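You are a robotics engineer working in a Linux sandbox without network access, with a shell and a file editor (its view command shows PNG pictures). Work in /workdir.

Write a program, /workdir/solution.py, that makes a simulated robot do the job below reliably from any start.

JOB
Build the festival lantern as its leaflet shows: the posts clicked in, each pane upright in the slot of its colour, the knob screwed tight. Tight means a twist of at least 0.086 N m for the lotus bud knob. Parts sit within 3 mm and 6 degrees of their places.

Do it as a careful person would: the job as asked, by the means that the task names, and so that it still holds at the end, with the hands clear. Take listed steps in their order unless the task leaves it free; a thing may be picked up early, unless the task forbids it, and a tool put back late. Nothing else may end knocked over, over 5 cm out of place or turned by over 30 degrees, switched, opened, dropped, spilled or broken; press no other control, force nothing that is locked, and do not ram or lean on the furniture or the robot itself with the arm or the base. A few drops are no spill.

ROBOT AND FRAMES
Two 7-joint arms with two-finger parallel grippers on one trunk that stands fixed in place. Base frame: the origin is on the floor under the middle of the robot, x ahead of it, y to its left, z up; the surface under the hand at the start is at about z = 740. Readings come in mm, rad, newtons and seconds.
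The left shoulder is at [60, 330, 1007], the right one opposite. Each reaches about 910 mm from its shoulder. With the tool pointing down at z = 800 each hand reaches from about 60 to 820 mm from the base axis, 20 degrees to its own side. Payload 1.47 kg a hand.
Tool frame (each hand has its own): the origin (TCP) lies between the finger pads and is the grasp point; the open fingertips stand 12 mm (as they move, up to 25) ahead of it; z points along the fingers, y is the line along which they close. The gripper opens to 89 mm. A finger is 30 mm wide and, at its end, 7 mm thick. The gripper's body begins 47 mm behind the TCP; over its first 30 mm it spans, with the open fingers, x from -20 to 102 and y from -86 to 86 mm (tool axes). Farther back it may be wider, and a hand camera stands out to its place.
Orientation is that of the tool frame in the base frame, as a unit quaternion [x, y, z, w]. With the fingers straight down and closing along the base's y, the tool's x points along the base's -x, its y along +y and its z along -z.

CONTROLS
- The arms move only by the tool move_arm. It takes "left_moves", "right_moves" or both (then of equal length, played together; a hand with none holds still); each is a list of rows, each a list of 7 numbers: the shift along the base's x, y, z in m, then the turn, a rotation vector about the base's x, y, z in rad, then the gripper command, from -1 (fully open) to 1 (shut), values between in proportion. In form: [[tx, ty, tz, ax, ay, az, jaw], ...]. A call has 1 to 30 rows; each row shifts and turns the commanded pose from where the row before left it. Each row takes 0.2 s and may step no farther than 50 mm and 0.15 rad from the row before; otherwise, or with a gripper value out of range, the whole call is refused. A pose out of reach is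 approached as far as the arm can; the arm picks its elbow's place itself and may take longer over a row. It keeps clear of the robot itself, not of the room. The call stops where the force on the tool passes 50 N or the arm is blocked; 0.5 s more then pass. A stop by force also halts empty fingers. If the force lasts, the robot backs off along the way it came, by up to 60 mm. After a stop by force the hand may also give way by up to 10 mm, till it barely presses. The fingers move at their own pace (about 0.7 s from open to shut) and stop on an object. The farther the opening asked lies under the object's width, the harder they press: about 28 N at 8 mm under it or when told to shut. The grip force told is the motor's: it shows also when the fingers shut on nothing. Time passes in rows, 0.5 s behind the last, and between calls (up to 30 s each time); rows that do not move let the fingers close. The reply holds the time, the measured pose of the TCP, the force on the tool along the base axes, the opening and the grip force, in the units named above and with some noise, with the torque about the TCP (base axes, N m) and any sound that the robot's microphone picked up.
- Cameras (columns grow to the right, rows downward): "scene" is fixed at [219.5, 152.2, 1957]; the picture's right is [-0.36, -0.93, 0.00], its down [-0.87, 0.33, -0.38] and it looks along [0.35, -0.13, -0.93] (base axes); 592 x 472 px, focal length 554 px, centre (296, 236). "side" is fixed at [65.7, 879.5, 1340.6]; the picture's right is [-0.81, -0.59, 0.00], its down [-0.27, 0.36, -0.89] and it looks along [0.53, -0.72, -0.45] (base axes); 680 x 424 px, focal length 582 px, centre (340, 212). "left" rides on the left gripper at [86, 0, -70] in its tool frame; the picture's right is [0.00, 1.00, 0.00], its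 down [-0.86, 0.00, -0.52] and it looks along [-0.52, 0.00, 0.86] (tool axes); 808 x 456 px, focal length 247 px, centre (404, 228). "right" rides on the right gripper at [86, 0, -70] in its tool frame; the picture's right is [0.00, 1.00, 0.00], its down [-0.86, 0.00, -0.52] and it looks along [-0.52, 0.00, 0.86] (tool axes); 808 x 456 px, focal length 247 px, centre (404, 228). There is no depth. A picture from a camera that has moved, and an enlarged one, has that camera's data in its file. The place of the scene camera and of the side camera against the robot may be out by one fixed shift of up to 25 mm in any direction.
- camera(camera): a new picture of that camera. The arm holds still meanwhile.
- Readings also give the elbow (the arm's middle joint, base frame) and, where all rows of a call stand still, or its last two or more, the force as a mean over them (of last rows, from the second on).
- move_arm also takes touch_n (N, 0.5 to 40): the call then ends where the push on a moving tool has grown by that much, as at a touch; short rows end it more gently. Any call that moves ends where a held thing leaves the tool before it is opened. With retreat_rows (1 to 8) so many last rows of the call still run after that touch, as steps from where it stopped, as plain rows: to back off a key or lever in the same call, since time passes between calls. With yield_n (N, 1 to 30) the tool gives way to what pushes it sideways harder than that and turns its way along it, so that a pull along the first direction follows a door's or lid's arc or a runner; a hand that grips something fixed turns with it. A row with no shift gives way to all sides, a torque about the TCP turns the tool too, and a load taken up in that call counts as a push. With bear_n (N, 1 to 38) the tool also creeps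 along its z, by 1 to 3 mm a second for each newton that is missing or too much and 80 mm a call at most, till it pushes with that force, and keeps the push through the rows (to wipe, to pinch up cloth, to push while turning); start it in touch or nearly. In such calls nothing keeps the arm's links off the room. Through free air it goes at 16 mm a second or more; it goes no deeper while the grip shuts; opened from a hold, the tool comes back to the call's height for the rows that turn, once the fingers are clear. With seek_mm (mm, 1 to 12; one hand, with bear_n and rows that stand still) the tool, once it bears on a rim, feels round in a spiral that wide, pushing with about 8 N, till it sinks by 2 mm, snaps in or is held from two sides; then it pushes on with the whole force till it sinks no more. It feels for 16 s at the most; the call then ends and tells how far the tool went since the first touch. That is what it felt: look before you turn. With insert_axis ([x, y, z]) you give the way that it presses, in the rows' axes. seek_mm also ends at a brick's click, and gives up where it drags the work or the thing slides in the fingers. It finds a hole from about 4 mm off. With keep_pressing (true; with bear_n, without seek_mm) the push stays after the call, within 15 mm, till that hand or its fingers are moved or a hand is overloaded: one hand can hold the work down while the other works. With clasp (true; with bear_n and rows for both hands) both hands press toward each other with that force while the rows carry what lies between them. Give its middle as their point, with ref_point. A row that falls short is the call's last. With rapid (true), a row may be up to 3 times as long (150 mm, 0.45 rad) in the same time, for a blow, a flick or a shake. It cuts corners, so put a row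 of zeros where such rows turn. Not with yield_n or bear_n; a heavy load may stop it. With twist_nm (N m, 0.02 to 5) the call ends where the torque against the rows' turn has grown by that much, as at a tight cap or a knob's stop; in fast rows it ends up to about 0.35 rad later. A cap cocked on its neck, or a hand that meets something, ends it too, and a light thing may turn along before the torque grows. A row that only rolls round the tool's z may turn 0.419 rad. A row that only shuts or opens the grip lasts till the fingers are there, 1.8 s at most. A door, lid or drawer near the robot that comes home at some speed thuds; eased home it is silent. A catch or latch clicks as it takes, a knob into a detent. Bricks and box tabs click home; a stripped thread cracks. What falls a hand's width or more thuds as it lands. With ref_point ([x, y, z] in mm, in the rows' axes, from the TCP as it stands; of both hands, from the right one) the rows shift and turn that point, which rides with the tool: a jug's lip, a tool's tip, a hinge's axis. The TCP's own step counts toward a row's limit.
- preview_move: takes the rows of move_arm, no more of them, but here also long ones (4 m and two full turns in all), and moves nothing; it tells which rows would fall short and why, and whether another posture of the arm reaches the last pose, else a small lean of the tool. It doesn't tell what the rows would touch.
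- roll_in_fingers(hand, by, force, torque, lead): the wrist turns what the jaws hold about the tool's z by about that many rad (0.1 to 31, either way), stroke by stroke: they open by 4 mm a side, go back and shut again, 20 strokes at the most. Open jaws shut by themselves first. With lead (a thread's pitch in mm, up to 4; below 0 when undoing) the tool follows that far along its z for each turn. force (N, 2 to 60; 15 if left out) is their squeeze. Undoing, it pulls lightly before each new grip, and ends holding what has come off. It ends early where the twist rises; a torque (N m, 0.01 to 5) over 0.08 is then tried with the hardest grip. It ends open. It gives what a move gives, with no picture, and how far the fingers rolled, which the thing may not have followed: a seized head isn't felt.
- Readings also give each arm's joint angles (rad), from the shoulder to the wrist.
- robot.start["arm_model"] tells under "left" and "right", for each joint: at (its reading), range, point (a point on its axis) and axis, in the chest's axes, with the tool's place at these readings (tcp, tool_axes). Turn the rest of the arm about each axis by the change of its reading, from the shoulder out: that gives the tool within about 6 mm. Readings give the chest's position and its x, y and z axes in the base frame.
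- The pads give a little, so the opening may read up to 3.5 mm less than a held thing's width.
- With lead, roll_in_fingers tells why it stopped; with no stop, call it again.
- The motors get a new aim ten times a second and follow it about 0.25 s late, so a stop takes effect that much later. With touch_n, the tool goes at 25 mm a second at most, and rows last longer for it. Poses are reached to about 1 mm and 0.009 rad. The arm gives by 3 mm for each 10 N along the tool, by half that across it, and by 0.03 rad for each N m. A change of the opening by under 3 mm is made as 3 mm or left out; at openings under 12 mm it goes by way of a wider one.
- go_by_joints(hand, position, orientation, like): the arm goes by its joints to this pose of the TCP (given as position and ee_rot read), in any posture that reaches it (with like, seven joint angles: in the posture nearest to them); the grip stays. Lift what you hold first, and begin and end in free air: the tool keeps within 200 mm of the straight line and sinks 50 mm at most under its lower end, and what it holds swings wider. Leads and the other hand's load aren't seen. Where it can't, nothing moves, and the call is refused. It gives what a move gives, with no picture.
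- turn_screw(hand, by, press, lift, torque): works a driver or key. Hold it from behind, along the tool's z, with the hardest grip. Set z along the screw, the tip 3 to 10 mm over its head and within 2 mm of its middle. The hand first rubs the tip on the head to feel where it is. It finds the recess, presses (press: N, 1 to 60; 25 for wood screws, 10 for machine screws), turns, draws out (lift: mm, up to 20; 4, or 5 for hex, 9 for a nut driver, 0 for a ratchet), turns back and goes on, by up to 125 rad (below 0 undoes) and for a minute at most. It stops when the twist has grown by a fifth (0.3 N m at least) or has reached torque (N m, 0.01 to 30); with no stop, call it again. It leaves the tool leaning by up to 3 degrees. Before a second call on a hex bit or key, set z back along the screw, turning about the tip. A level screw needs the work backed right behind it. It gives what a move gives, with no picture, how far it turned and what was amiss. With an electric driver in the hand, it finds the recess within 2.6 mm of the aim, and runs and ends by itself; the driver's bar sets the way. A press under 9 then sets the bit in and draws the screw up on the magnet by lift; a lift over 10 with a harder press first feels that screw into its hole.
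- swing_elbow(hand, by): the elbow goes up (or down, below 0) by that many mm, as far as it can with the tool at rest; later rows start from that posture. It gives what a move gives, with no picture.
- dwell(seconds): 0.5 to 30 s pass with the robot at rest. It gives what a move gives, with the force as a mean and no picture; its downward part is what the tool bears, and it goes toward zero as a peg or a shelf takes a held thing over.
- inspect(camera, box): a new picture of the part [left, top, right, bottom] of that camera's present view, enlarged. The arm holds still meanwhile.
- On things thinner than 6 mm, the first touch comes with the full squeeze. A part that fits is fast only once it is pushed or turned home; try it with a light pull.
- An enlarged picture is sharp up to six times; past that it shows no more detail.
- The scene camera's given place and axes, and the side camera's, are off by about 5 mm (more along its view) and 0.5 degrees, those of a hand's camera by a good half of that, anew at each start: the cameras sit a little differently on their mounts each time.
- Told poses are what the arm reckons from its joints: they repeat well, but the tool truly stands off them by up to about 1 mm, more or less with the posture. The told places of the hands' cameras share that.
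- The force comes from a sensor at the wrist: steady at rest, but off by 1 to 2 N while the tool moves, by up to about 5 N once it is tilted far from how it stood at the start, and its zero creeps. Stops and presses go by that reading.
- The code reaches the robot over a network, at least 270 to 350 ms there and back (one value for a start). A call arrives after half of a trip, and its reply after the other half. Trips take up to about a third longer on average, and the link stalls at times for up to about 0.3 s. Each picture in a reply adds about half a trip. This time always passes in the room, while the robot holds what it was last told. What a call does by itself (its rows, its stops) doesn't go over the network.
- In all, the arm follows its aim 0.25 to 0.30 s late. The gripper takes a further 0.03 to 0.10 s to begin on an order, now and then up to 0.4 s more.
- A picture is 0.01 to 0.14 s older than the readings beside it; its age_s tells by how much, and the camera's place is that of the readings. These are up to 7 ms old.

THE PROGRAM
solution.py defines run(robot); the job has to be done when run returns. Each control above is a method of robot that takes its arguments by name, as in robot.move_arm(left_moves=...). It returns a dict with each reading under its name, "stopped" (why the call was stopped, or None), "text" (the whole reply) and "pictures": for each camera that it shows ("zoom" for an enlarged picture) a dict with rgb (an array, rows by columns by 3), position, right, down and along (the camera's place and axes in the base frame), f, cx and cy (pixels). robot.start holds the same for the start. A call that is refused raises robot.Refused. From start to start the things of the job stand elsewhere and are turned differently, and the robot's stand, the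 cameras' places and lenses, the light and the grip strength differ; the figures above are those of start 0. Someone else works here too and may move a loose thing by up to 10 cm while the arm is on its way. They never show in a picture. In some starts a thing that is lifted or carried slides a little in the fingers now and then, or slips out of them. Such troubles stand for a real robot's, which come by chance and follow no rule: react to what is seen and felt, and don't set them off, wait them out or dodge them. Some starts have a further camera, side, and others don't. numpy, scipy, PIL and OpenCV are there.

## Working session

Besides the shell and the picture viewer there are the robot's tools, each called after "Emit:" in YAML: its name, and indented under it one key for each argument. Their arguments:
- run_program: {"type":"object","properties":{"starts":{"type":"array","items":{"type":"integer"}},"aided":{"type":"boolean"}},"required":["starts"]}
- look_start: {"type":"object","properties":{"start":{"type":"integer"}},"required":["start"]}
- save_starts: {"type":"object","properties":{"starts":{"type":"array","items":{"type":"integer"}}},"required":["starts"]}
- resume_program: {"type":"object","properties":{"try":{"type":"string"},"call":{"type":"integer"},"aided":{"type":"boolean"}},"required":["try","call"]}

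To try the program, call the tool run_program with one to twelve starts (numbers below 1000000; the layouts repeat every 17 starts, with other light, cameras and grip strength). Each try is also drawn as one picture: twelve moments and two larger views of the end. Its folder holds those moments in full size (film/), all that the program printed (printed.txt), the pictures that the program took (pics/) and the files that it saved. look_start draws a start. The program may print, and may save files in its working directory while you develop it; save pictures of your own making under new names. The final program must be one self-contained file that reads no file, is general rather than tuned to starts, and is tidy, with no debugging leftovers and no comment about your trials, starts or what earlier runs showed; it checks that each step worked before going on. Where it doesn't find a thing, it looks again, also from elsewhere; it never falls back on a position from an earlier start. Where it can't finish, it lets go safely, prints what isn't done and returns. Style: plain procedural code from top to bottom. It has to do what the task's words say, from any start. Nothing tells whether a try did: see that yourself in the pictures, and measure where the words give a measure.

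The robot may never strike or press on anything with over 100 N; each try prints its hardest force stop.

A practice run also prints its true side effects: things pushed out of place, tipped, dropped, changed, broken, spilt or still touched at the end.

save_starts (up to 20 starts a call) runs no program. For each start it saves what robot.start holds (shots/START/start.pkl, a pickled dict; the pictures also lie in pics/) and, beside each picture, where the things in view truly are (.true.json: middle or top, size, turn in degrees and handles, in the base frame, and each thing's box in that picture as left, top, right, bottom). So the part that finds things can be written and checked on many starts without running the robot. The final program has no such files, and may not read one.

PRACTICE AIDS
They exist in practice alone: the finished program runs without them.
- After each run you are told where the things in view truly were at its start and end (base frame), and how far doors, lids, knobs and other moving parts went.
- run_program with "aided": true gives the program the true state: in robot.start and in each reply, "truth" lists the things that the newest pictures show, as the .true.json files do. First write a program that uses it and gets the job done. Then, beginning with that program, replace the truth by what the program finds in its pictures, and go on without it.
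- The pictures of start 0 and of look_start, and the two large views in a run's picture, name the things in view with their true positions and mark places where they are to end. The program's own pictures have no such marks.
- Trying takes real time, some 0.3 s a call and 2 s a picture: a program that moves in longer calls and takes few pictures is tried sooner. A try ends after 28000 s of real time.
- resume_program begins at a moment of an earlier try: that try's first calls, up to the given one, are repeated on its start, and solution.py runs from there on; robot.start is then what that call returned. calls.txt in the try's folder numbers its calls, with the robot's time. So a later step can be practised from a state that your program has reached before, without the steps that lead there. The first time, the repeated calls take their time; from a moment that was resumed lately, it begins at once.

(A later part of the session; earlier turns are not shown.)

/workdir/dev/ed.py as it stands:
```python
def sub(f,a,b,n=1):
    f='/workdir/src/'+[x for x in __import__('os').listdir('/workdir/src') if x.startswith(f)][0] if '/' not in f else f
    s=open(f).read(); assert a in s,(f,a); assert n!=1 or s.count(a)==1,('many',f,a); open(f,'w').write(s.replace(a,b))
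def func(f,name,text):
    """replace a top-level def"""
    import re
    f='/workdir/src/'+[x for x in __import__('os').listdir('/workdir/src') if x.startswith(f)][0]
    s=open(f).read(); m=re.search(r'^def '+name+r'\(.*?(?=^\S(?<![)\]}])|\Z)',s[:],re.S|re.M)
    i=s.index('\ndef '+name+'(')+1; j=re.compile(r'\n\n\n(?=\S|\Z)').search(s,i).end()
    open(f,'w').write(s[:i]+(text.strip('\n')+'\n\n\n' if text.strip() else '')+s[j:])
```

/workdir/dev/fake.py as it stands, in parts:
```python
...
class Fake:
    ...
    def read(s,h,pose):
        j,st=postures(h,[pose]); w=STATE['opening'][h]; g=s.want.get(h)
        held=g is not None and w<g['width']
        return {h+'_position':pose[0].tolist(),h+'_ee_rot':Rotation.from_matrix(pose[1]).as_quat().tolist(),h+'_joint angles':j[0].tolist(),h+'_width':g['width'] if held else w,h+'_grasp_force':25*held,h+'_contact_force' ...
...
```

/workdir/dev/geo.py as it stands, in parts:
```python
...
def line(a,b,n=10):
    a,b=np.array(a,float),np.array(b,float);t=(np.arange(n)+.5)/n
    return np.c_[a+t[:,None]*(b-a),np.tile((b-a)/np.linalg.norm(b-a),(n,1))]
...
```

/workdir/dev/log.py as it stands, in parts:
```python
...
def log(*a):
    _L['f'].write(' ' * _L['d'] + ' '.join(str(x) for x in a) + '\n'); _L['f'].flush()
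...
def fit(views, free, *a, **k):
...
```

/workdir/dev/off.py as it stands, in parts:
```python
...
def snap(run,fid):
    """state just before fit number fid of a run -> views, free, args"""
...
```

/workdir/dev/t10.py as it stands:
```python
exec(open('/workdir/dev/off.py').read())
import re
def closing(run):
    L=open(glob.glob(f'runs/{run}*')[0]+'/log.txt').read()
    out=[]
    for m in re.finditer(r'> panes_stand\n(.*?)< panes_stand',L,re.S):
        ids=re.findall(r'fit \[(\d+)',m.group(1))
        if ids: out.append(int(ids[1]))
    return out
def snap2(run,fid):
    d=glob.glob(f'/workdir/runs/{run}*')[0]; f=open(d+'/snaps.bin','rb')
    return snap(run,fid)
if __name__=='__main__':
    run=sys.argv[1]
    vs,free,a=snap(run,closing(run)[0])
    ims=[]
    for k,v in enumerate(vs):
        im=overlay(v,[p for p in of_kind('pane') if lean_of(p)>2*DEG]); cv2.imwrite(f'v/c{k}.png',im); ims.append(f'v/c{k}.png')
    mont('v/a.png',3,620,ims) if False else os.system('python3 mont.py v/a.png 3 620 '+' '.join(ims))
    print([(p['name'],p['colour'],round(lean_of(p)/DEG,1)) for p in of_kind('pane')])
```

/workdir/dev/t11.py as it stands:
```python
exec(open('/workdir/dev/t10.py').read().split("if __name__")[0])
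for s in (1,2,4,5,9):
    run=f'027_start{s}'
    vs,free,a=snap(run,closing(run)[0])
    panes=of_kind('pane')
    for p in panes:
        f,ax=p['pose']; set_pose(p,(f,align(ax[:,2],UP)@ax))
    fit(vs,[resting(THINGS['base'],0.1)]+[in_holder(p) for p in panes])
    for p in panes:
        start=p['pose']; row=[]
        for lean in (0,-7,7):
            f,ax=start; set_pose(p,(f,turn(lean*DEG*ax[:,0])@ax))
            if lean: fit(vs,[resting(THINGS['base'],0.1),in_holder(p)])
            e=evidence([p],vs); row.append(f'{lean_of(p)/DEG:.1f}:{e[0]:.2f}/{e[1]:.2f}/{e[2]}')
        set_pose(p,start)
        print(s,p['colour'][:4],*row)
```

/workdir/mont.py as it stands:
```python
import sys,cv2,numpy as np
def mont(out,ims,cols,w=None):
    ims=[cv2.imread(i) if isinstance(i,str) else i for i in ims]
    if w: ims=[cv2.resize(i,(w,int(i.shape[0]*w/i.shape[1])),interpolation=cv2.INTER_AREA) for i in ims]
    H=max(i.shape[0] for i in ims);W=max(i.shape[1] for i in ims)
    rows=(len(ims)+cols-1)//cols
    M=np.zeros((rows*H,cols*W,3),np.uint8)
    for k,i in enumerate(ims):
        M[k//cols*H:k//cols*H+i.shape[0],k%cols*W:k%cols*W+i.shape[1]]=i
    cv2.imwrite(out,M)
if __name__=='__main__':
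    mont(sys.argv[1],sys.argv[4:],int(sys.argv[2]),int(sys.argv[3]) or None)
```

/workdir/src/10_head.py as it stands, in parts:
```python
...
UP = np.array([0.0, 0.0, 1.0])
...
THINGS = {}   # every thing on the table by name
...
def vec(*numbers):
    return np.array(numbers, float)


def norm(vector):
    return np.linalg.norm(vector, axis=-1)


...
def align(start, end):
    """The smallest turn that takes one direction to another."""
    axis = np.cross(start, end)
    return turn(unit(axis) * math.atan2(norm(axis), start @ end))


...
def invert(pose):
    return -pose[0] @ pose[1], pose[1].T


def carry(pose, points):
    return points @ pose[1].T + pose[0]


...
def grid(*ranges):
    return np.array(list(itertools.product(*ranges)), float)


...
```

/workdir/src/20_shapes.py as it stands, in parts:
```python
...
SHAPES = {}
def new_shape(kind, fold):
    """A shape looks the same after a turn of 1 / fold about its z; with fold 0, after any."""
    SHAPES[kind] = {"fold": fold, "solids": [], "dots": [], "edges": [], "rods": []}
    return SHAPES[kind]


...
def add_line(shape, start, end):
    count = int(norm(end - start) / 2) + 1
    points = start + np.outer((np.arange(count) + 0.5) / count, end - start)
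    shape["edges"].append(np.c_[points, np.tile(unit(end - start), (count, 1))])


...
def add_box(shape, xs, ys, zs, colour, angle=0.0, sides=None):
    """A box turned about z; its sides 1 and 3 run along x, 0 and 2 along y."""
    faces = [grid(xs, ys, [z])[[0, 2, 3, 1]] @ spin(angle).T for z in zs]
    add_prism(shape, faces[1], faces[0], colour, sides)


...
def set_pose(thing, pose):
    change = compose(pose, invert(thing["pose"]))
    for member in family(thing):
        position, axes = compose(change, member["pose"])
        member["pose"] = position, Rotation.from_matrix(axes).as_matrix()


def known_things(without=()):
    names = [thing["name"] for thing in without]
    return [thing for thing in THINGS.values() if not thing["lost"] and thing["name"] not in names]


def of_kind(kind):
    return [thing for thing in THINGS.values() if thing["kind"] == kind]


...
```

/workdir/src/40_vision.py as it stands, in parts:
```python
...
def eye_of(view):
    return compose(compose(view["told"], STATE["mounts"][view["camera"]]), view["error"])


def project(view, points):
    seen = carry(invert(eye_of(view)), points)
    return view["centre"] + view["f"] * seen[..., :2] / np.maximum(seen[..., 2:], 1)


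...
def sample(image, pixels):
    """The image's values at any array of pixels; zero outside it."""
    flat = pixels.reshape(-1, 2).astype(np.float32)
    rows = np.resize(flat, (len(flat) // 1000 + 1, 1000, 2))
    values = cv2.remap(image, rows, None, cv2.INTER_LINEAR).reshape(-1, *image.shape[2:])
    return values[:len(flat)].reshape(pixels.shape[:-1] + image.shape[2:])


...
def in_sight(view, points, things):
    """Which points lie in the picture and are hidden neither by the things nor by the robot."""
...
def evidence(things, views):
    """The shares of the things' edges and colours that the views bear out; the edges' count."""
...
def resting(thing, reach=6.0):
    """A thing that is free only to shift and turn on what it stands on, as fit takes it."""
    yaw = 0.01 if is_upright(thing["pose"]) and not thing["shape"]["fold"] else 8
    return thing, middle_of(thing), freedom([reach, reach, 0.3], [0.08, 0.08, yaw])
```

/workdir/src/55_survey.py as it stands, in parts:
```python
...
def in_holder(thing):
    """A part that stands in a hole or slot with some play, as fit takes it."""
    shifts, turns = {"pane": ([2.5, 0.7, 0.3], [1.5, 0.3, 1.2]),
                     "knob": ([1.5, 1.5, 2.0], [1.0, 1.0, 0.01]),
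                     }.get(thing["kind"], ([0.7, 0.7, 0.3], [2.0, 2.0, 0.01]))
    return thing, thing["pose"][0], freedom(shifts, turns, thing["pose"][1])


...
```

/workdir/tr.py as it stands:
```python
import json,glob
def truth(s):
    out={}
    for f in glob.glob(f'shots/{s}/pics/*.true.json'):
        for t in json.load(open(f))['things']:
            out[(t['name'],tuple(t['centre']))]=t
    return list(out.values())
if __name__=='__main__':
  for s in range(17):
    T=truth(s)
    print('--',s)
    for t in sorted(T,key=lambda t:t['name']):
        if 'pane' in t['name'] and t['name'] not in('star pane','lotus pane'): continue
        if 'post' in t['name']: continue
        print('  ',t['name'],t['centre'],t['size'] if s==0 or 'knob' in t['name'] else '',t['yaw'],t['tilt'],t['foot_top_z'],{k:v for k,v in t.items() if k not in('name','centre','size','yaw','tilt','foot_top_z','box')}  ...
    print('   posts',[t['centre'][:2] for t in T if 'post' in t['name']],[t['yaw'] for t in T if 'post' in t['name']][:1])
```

View /workdir/v/a.png

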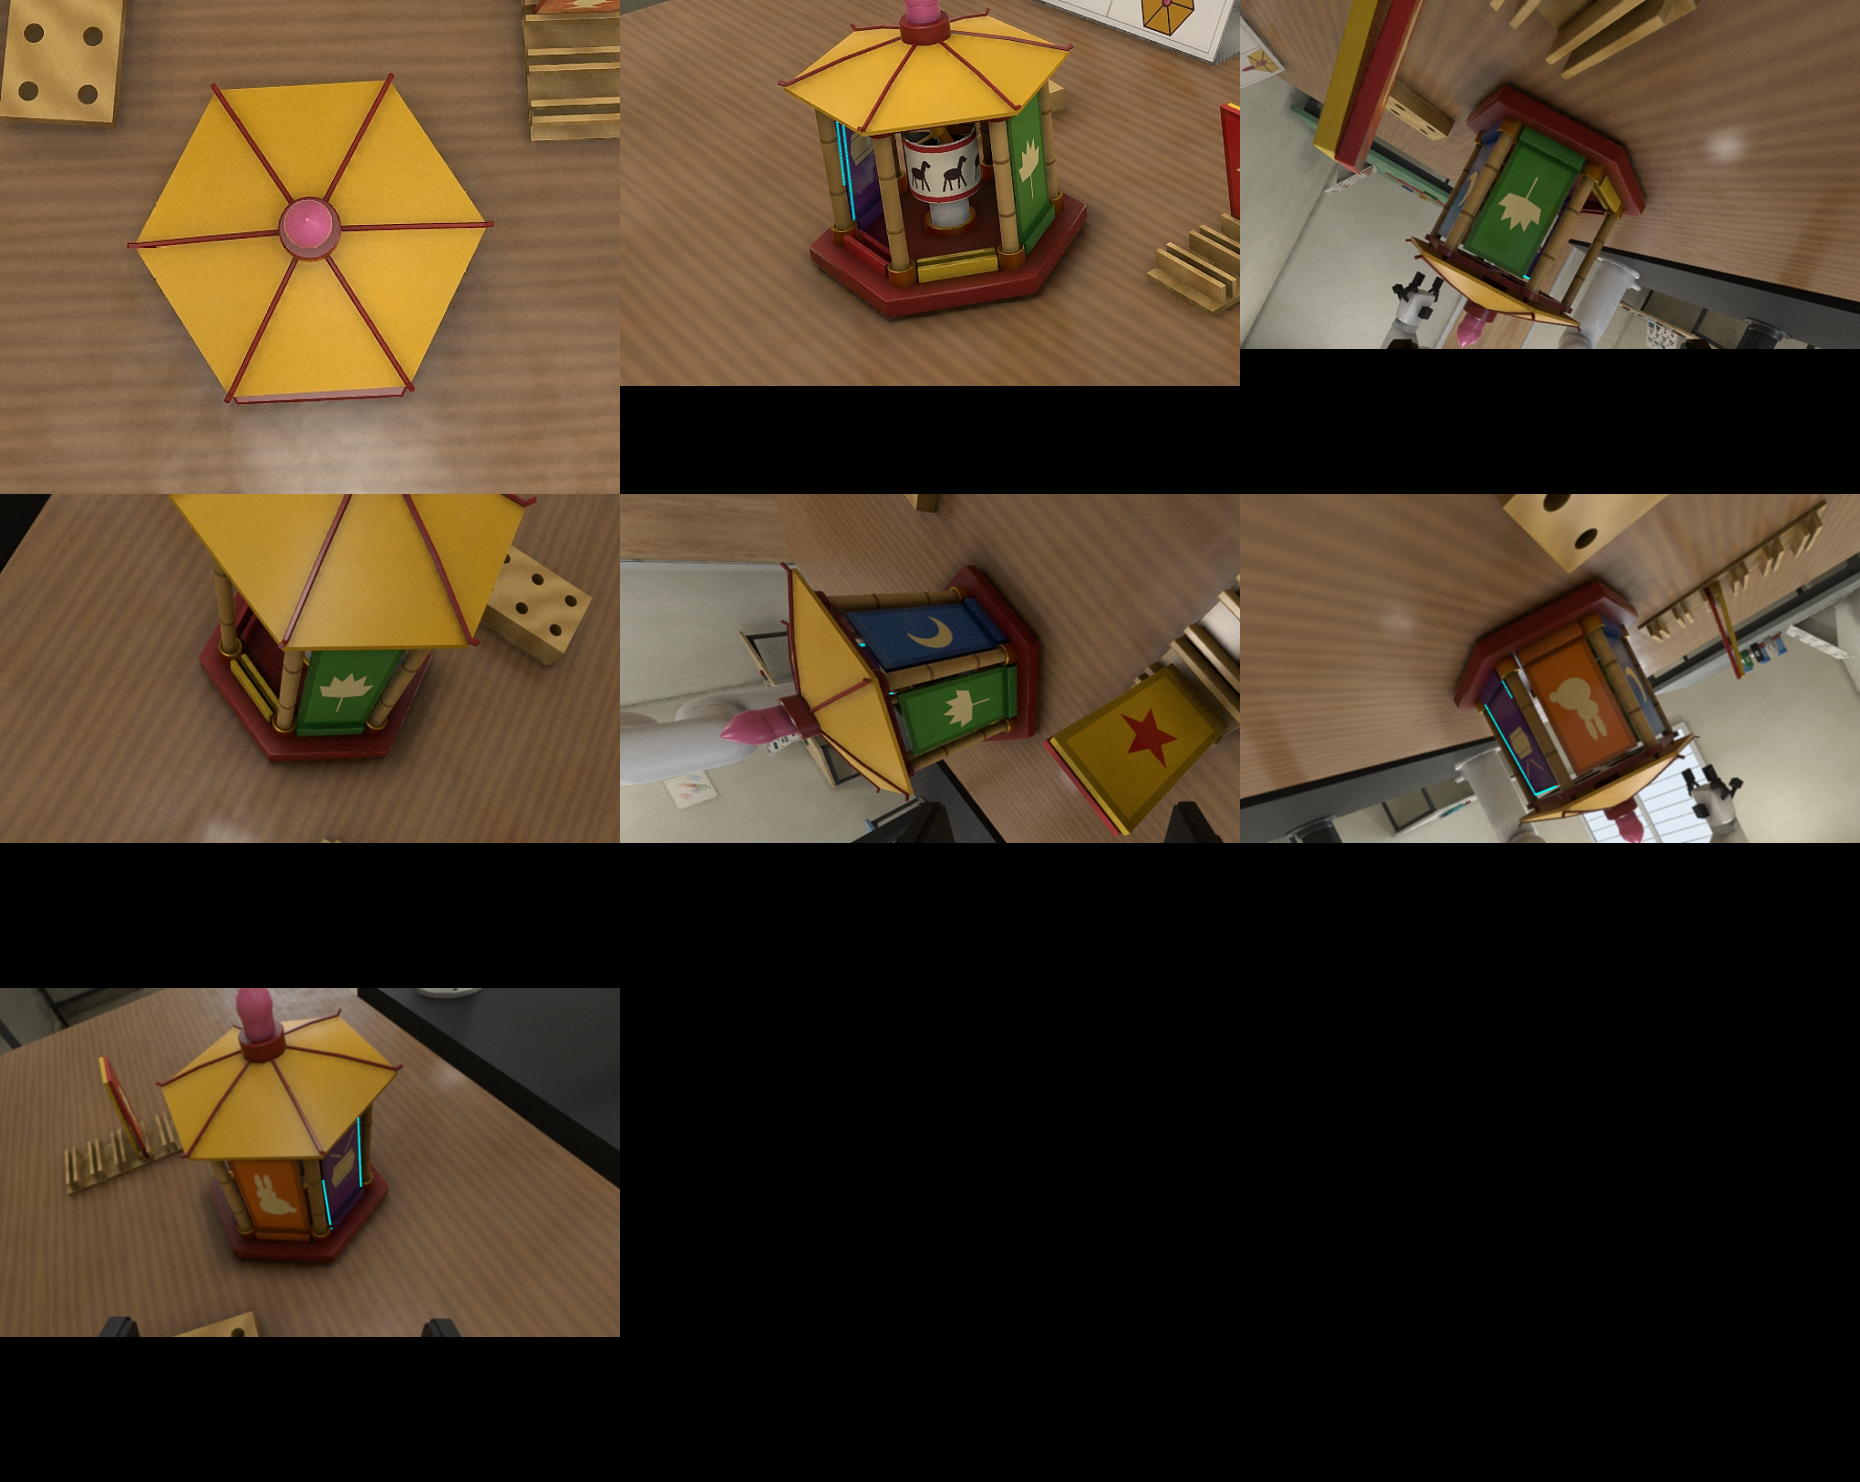

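```bash
cd /workdir && cat src/20_shapes.py | sed -n 1,175p
```

```text
# ---------------------------------------------------------------- the shapes of the things

# Each colour is a stretch of log(red / green), log(green / blue), from dull to strong.
COLOURS = {
    "lacquer": (0.38, 0.03, 1.1, 0.2), "silk": (0.22, 0.7, 0.33, 1.35),
    "bamboo": (0.17, 0.5, 0.33, 0.8), "gold": (0.22, 0.85, 0.45, 1.45),
    "flame": (0.3, 0.8, 0.55, 1.3), "pink": (0.5, -0.25, 0.85, -0.4),
    "white": (0.02, 0.04, 0.11, 0.2), "orange": (0.5, 0.7, 0.72, 0.95),
    "blue": (-0.3, -0.3, -0.5, -0.45), "green": (-0.35, 0.55, -0.65, 0.85),
    "yellow": (0.12, 0.9, 0.22, 1.35), "red": (0.85, 0.1, 1.25, 0.25),
    "purple": (0.3, -0.45, 0.5, -0.7), "wood": (0.22, 0.28, 0.3, 0.42),
    "paper": (0.11, 0.22, 0.15, 0.29),
}
COLOUR_NAMES = list(COLOURS) + ["dyed"]
PLATE = 18.0        # the base's top face
POST_RING = 80.0    # the posts' distance from the middle
SLOT_RING = 69.3    # the slots' distance from the middle
SHAPES = {}


def new_shape(kind, fold):
    """A shape looks the same after a turn of 1 / fold about its z; with fold 0, after any."""
    SHAPES[kind] = {"fold": fold, "solids": [], "dots": [], "edges": [], "rods": []}
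    return SHAPES[kind]


def ring_of(radius, z, count=6, at=(0, 0), first=0.0):
    angles = first + np.arange(count) * 2 * math.pi / count
    return np.c_[at[0] + radius * np.cos(angles), at[1] + radius * np.sin(angles), [z] * count]


def add_solid(shape, corners, colour):
    """A convex piece: its planes hide what is behind it, its dots are its coloured skin."""
    hull = ConvexHull(corners)
    shape["solids"].append(np.unique(hull.equations.round(4), axis=0))
    for (a, b, c), plane in zip(corners[hull.simplices], hull.equations):
        a, b, c = min((a, b, c), (b, c, a), (c, a, b), key=lambda t: norm(t[1] - t[2]))
        parts = [int(norm(side) / 2.5) + 1 for side in (b - a, c - b)]
        u, v = grid(*[(np.arange(n) + 0.5) / n for n in parts]).T
        points = a + np.outer(u, b - a) + np.outer(u * v, c - b)
        shape["dots"].append(np.c_[points, np.tile([*plane[:3], COLOUR_NAMES.index(colour)],
                                                   (len(points), 1))])


def add_line(shape, start, end):
    count = int(norm(end - start) / 2) + 1
    points = start + np.outer((np.arange(count) + 0.5) / count, end - start)
    shape["edges"].append(np.c_[points, np.tile(unit(end - start), (count, 1))])


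def add_ring(shape, radius, z, at=(0, 0)):
    count = int(radius * 3.5) + 10
    shape["edges"].append(np.c_[ring_of(radius, z, count, at),
                                ring_of(1, 0, count, first=math.pi / 2)])


def add_prism(shape, top, bottom, colour, sides=None):
    """A solid between two like polygons, with the edges of all its sides or of those named."""
    add_solid(shape, np.r_[top, bottom], colour)
    for k in range(len(top)) if sides is None else sides:
        add_line(shape, top[k - 1], top[k])
        add_line(shape, bottom[k - 1], bottom[k])
        if sides is None:
            add_line(shape, top[k], bottom[k])


def add_box(shape, xs, ys, zs, colour, angle=0.0, sides=None):
    """A box turned about z; its sides 1 and 3 run along x, 0 and 2 along y."""
    faces = [grid(xs, ys, [z])[[0, 2, 3, 1]] @ spin(angle).T for z in zs]
    add_prism(shape, faces[1], faces[0], colour, sides)


def add_round(shape, profile, colour, at=(0, 0), rings=()):
    """A convex turned piece from its (radius, z) pairs; those named in rings show as edges."""
    add_solid(shape, np.vstack([ring_of(r, z, 10, at) for r, z in profile]), colour)
    slopes = [(r1 - r0) / (z1 - z0) for (r0, z0), (r1, z1) in zip(profile, profile[1:])]
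    for (r0, z0), (r1, z1), slope in zip(profile, profile[1:], slopes):
        count = int((z1 - z0) / 1.5) + 1
        for t in (np.arange(count) + 0.5) / count:
            shape["rods"].append([*at, z0 + t * (z1 - z0), r0 + t * (r1 - r0), slope])
    for (radius, z), below, above in zip(profile[1:], slopes, slopes[1:]):
        for slope in np.linspace(below, above, int(radius * abs(above - below) * 2.5) + 2):
            shape["rods"].append([*at, z, radius, slope])
    for k in rings:
        add_ring(shape, *profile[k], at)


def draw_base():
    shape = new_shape("base", 6)
    add_prism(shape, ring_of(107.6, PLATE), ring_of(107.6, 4), "lacquer")
    add_round(shape, [(19.8, PLATE), (19.8, 25.6)], "gold", rings=[1])
    add_ring(shape, 16.2, 25.6)
    for k, corner in enumerate(ring_of(POST_RING, 0)):
        add_round(shape, [(9.6, PLATE), (9.6, 31.6)], "gold", corner[:2], [1])
        add_ring(shape, 7.0, 31.6, corner[:2])
        for near, far in ((-7.4, -3.1), (3.1, 7.4)):
            add_box(shape, (SLOT_RING + near, SLOT_RING + far), (-29.5, 29.5), (PLATE, 29.8),
                    "dyed", (60 * k + 30) * DEG, [0, 2])


def draw_small_parts():
    shape = new_shape("lamp", 0)
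    add_round(shape, [(15, 0), (15, 32), (12, 34)], "white", rings=[0, 1])
    add_round(shape, [(9, 34), (10, 42), (6.5, 52), (3, 58)], "flame", rings=[0])
    add_round(shape, [(2.5, 58), (2.5, 94), (0.6, 100)], "white")
    add_round(shape, [(6, 80), (6, 82)], "white", rings=[1])
    shape = new_shape("drum", 0)
    add_round(shape, [(27, 0), (27, 5.5)], "red", rings=[0, 1])
    add_round(shape, [(27, 5.5), (27, 44.5)], "paper", rings=[1])
    add_round(shape, [(27, 44.5), (27, 48.8)], "red")
    add_round(shape, [(27, 48.8), (27, 50)], "gold", rings=[1])
    add_round(shape, [(7, 50), (7, 56)], "gold", rings=[1])
    add_ring(shape, 3, 56)
    shape = new_shape("post", 0)
    add_round(shape, [(6, 0), (6, 124)], "bamboo", rings=[0, 1])
    add_round(shape, [(3.3, 124), (3.3, 130), (0.9, 136)], "gold", rings=[2])
    for z in (43.5, 46.5, 88.5, 91.5):
        add_ring(shape, 6.1, z)
    add_box(new_shape("pane", 2), (-29.5, 29.5), (-2.5, 2.5), (0, 118), "dyed")
    shape = new_shape("knob", 0)
    add_round(shape, [(12, -0.4), (12, 12.6)], "pink", rings=[0, 1])
    add_round(shape, [(12, 12.6), (13.3, 18.4), (12.2, 26.1), (7.4, 33.1), (1.2, 39.1)], "pink")
    add_ring(shape, 3, 0)


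def draw_top():
    shape = new_shape("frame", 6)
    add_round(shape, [(16, 0), (16, 32)], "lacquer", rings=[1])
    add_round(shape, [(3, 32), (3, 64)], "white", rings=[0, 1])
    for k, corner in enumerate(ring_of(POST_RING, 0)):
        add_round(shape, [(9.5, 0), (9.5, 6)], "lacquer", corner[:2], [1])
        add_ring(shape, 4.3, 6, corner[:2])
        add_box(shape, (64.3, 74.3), (-32, 32), (0, 6), "lacquer", (60 * k + 30) * DEG, [0, 2])
        add_box(shape, (16, 64.3), (-4, 4), (0, 6), "lacquer", (60 * k + 30) * DEG, [1, 3])
    shape = new_shape("roof", 6)
    eaves, crown = ring_of(104, 3), ring_of(18, 29)
    add_solid(shape, np.r_[eaves - 3 * UP, eaves, crown], "silk")
    add_round(shape, [(18, 28), (18, 44)], "lacquer", rings=[1])
    add_ring(shape, 4, 44)
    for k in range(6):
        add_line(shape, eaves[k - 1], eaves[k])
        for aside in (-1.5, 1.5):
            shift = spin(60 * k * DEG) @ vec(0, aside, 1.5)
            add_line(shape, crown[k] + shift, eaves[k] + shift)


def draw_holders():
    add_box(new_shape("block", 2), (-58, 58), (-38, 38), (0, 22), "bamboo")
    shape = new_shape("rack", 2)
    add_box(shape, (-35, 35), (-105, 105), (0, 6), "bamboo")
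    for y in grid(span(87.5, 17.5)[::2], (-5.6, 5.6)).sum(1):
        add_box(shape, (-35, 35), (y - 2.2, y + 2.2), (6, 22), "bamboo", sides=[1, 3])
    board = np.array([[0, -212, 4], [0, 212, 4], [159, 212, 256], [159, -212, 256]], float)
    add_prism(new_shape("leaflet", 1), board, board + vec(3, 0, -2), "white")


def draw_shapes():
    """Draws every shape and packs it into arrays."""
    draw_base()
    draw_small_parts()
    draw_top()
    draw_holders()
    for shape in SHAPES.values():
        most = max(len(planes) for planes in shape["solids"])
        solids = np.array([np.resize(planes, (most, 4)) for planes in shape["solids"]])
        dots = np.vstack(shape["dots"])
        cells = np.c_[dots[:, :3] / 3, dots[:, 3:6]].round()
        dots = dots[np.unique(cells, axis=0, return_index=True)[1]]
        for planes in solids:
            dots = dots[((dots[:, :3] + dots[:, 3:6]) @ planes[:, :3].T + planes[:, 3]).max(1) > 0]
        spacing = max(3, np.ptp(dots[:, :3], axis=0).max() / 50)
        skin = dots[np.unique((dots[:, :3] / spacing).round(), axis=0, return_index=True)[1], :3]
        middle = (skin.min(0) + skin.max(0)) / 2
        shape.update(solids=solids, dots=np.random.default_rng(0).permutation(dots), skin=skin,
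                     edges=np.vstack(shape["edges"]), rods=np.reshape(shape["rods"], (-1, 5)),
```

```bash
cd /workdir && cat > dev/t12.py <<'E'
exec(open('/workdir/dev/t10.py').read().split("if __name__")[0])
ims=[]
for s in (9,1):
    run=f'027_start{s}'
    vs,free,a=snap(run,closing(run)[0])
    panes=of_kind('pane')
    for p in panes:
        f,ax=p['pose']; set_pose(p,(f,align(ax[:,2],UP)@ax))
    fit(vs,[resting(THINGS['base'],0.1)]+[in_holder(p) for p in panes])
    for p in panes:
        best=max(vs,key=lambda v:in_sight(v,carry(p['pose'],grid(range(-25,26,5),[2.6*np.sign(carry(invert(p['pose']),eye_of(v)[0])[1])],range(20,110,5))),known_things([p])).mean())
        face=2.5*np.sign(carry(invert(p['pose']),eye_of(best)[0])[1])
        P=grid(np.arange(125,-5,-.25),[face],np.arange(-35,35,.25))[:,::-1]
        im=sample(best['rgb'],project(best,carry(p['pose'],P))).reshape(520,280,3); im=np.clip(im*1.7,0,255)[:,:,::-1].astype(np.uint8).copy()
        for z in range(0,121,10): cv2.line(im,(0,int((125-z)*4)),(8,int((125-z)*4)),(255,255,255))
        for x in range(-30,31,10): cv2.line(im,(int((x+35)*4),0),(int((x+35)*4),8),(255,255,255))
        ims.append(im)
cv2.imwrite('v/a.png',np.vstack([np.hstack(ims[:5]),np.hstack(ims[6:11])]))
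E
python3 dev/t12.py
```

```text
(no output)
```

View /workdir/v/a.png

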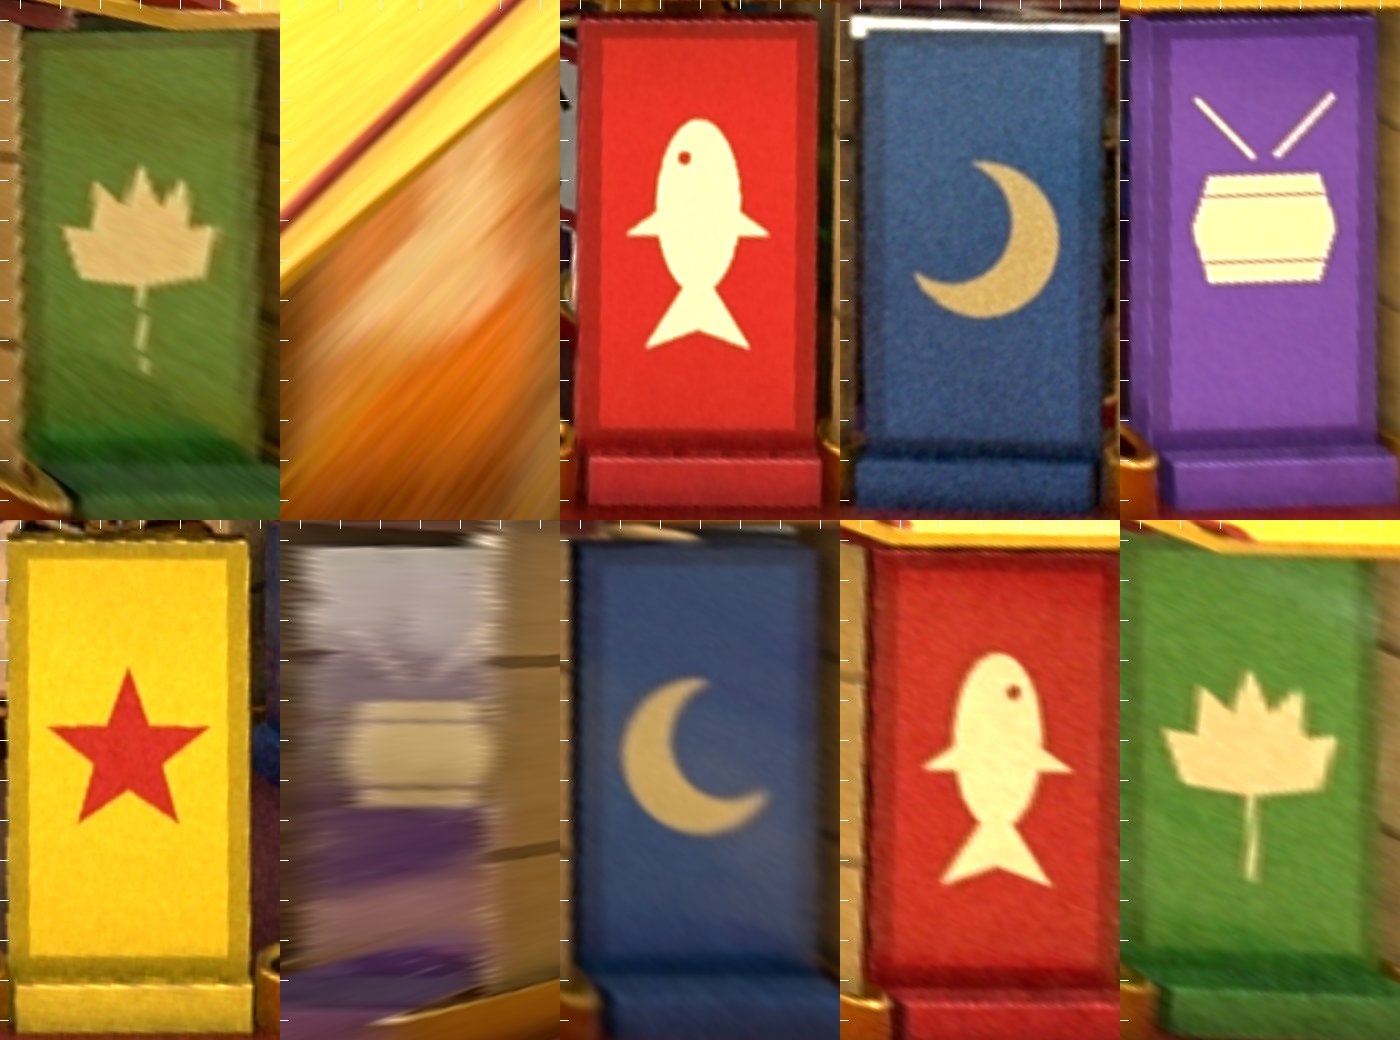

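```bash
cd /workdir && cat > /tmp/e.py <<'E'
exec(open('/workdir/dev/ed.py').read())
sub('20','''    add_box(new_shape("pane", 2), (-29.5, 29.5), (-2.5, 2.5), (0, 118), "dyed")
''','''    shape = new_shape("pane", 2)
    add_box(shape, (-29.5, 29.5), (-2.5, 2.5), (0, 118), "dyed")
    for x, y in grid((-24.6, 24.6), (-2.5, 2.5)):
        add_line(shape, vec(x, y, 16), vec(x, y, 113))
''')
E
cp src/20_shapes.py /tmp/20_old.py; python3 /tmp/e.py; python3 dev/t11.py
```

```text
1 yell 0.0:0.83/0.70/1291 6.8:0.45/0.58/1111 6.2:0.54/0.65/1408
1 purp 0.1:0.83/0.27/240 6.6:0.45/0.24/556 6.5:0.57/0.28/236
1 blue 0.1:0.90/0.43/740 6.8:0.48/0.44/496 6.6:0.41/0.39/1050
1 red 0.3:0.59/0.31/466 6.5:0.54/0.30/500 8.1:0.55/0.29/358
1 gree 0.0:0.83/0.63/1185 7.6:0.45/0.57/1102 6.3:0.50/0.54/1341
2 yell 0.3:0.91/0.30/411 6.8:0.54/0.33/933 6.9:0.67/0.33/472
2 purp 0.2:0.86/0.53/715 6.9:0.45/0.34/883 6.4:0.42/0.47/541
2 blue 0.3:0.85/0.66/1066 6.7:0.51/0.65/908 7.9:0.53/0.68/1192
2 red 0.3:0.88/0.59/1037 6.5:0.59/0.55/833 6.6:0.61/0.58/1092
2 oran 0.1:0.76/0.43/791 8.4:0.50/0.42/500 7.0:0.48/0.35/963
2 gree 0.3:0.87/0.47/330 6.7:0.44/0.34/774 6.4:0.65/0.37/519
4 yell 0.3:0.95/0.74/864 6.8:0.60/0.71/573 6.4:0.59/0.68/1070
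4 purp 0.3:0.55/0.52/843 7.0:0.50/0.50/995 7.2:0.57/0.52/621
4 blue 0.2:0.85/0.18/266 7.4:0.55/0.20/358 6.6:0.41/0.11/750
4 red 0.4:0.68/0.19/238 4.8:0.59/0.14/146 7.6:0.36/0.22/416
4 oran 0.4:0.77/0.46/923 8.1:0.50/0.41/1010 7.3:0.62/0.41/768
4 gree 0.1:0.81/0.66/985 7.4:0.61/0.64/832 6.9:0.63/0.71/1036
5 purp 0.1:0.81/0.49/581 6.5:0.50/0.42/721 7.2:0.52/0.47/450
5 blue 0.1:0.89/0.38/634 6.9:0.47/0.31/990 7.6:0.57/0.36/519
5 oran 0.3:0.48/0.40/670 6.5:0.59/0.44/731 6.8:0.68/0.41/595
5 gree 0.1:0.80/0.62/1170 6.6:0.58/0.58/1373 8.0:0.57/0.59/951
9 gree 0.7:0.72/0.36/734 6.3:0.48/0.37/397 7.6:0.49/0.30/982
9 oran 0.1:0.71/0.28/17 6.5:0.48/0.25/419 6.6:0.66/0.21/240
9 red 0.3:0.74/0.67/1092 7.9:0.56/0.62/908 7.1:0.45/0.60/1312
9 blue 0.6:0.70/0.66/660 6.7:0.64/0.70/678 7.8:0.48/0.65/561
9 purp 0.3:0.81/0.56/861 6.7:0.38/0.45/905 6.6:0.52/0.53/501
9 yell 0.5:0.88/0.64/937 6.9:0.55/0.58/747 6.4:0.60/0.56/1244
```

```bash
cd /workdir && cat > dev/t13.py <<'E'
exec(open('/workdir/dev/off.py').read())
import re
new=SHAPES['pane']['edges'].copy(); old=new[~(np.abs(np.abs(new[:,0])-24.6)<0.01)]
rows=[]
for s in sys.argv[1:]:
    run=f'027_start{s}'
    L=open(f'runs/{run}/log.txt').read()
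    ids=[int(m.group(1)) for m in re.finditer(r'fit \[(\d+)[^\]]*\] (?:left|right) pane \d \[[^\]]*\] yaw \S+ z \[[^\]]*\] moved \[[^\]]*\] \S+ ev (0\.[7-9]|1\.)',L)]
    for fid in ids[::max(len(ids)//25,1)]:
        try: vs,free,a=snap(run,fid)
        except Exception as e: continue
        p=free[0][0]
        if p['kind']!='pane': continue
        start={n:t['pose'] for n,t in THINGS.items()}; r=[]
        for E in (old,new):
            SHAPES['pane']['edges']=E
            for n,t in THINGS.items(): t['pose']=start[n]
            fit(vs,free,*a); r.append((p['pose'],min([e for e,_,c in (evidence([p],[v]) for v in vs) if c>=40] or [1])))
        rows.append((r[0][1],r[1][1],norm(r[0][0][0]-r[1][0][0])))
        if r[1][1]<0.68 or rows[-1][2]>0.6: print(s,fid,p['colour'],p['host'],len(vs),np.array(rows[-1]))
print(len(rows),np.mean(rows,0))
E
(timeout 560 python3 dev/t13.py 2 4 > /tmp/a.txt &  timeout 560 python3 dev/t13.py 9 5 > /tmp/b.txt; wait); cat /tmp/a.txt /tmp/b.txt
```

```text
2 1390 blue base 1 [0.97 0.98 1.56]
4 1409 yellow None 1 [1.   1.   0.92]
51 [0.92 0.92 0.18]
9 1549 yellow left 3 [0.37 0.51 0.42]
9 1555 yellow left 3 [0.75 0.77 1.17]
5 1227 blue left 3 [0.65 0.67 0.15]
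46 [0.92 0.92 0.16]
```

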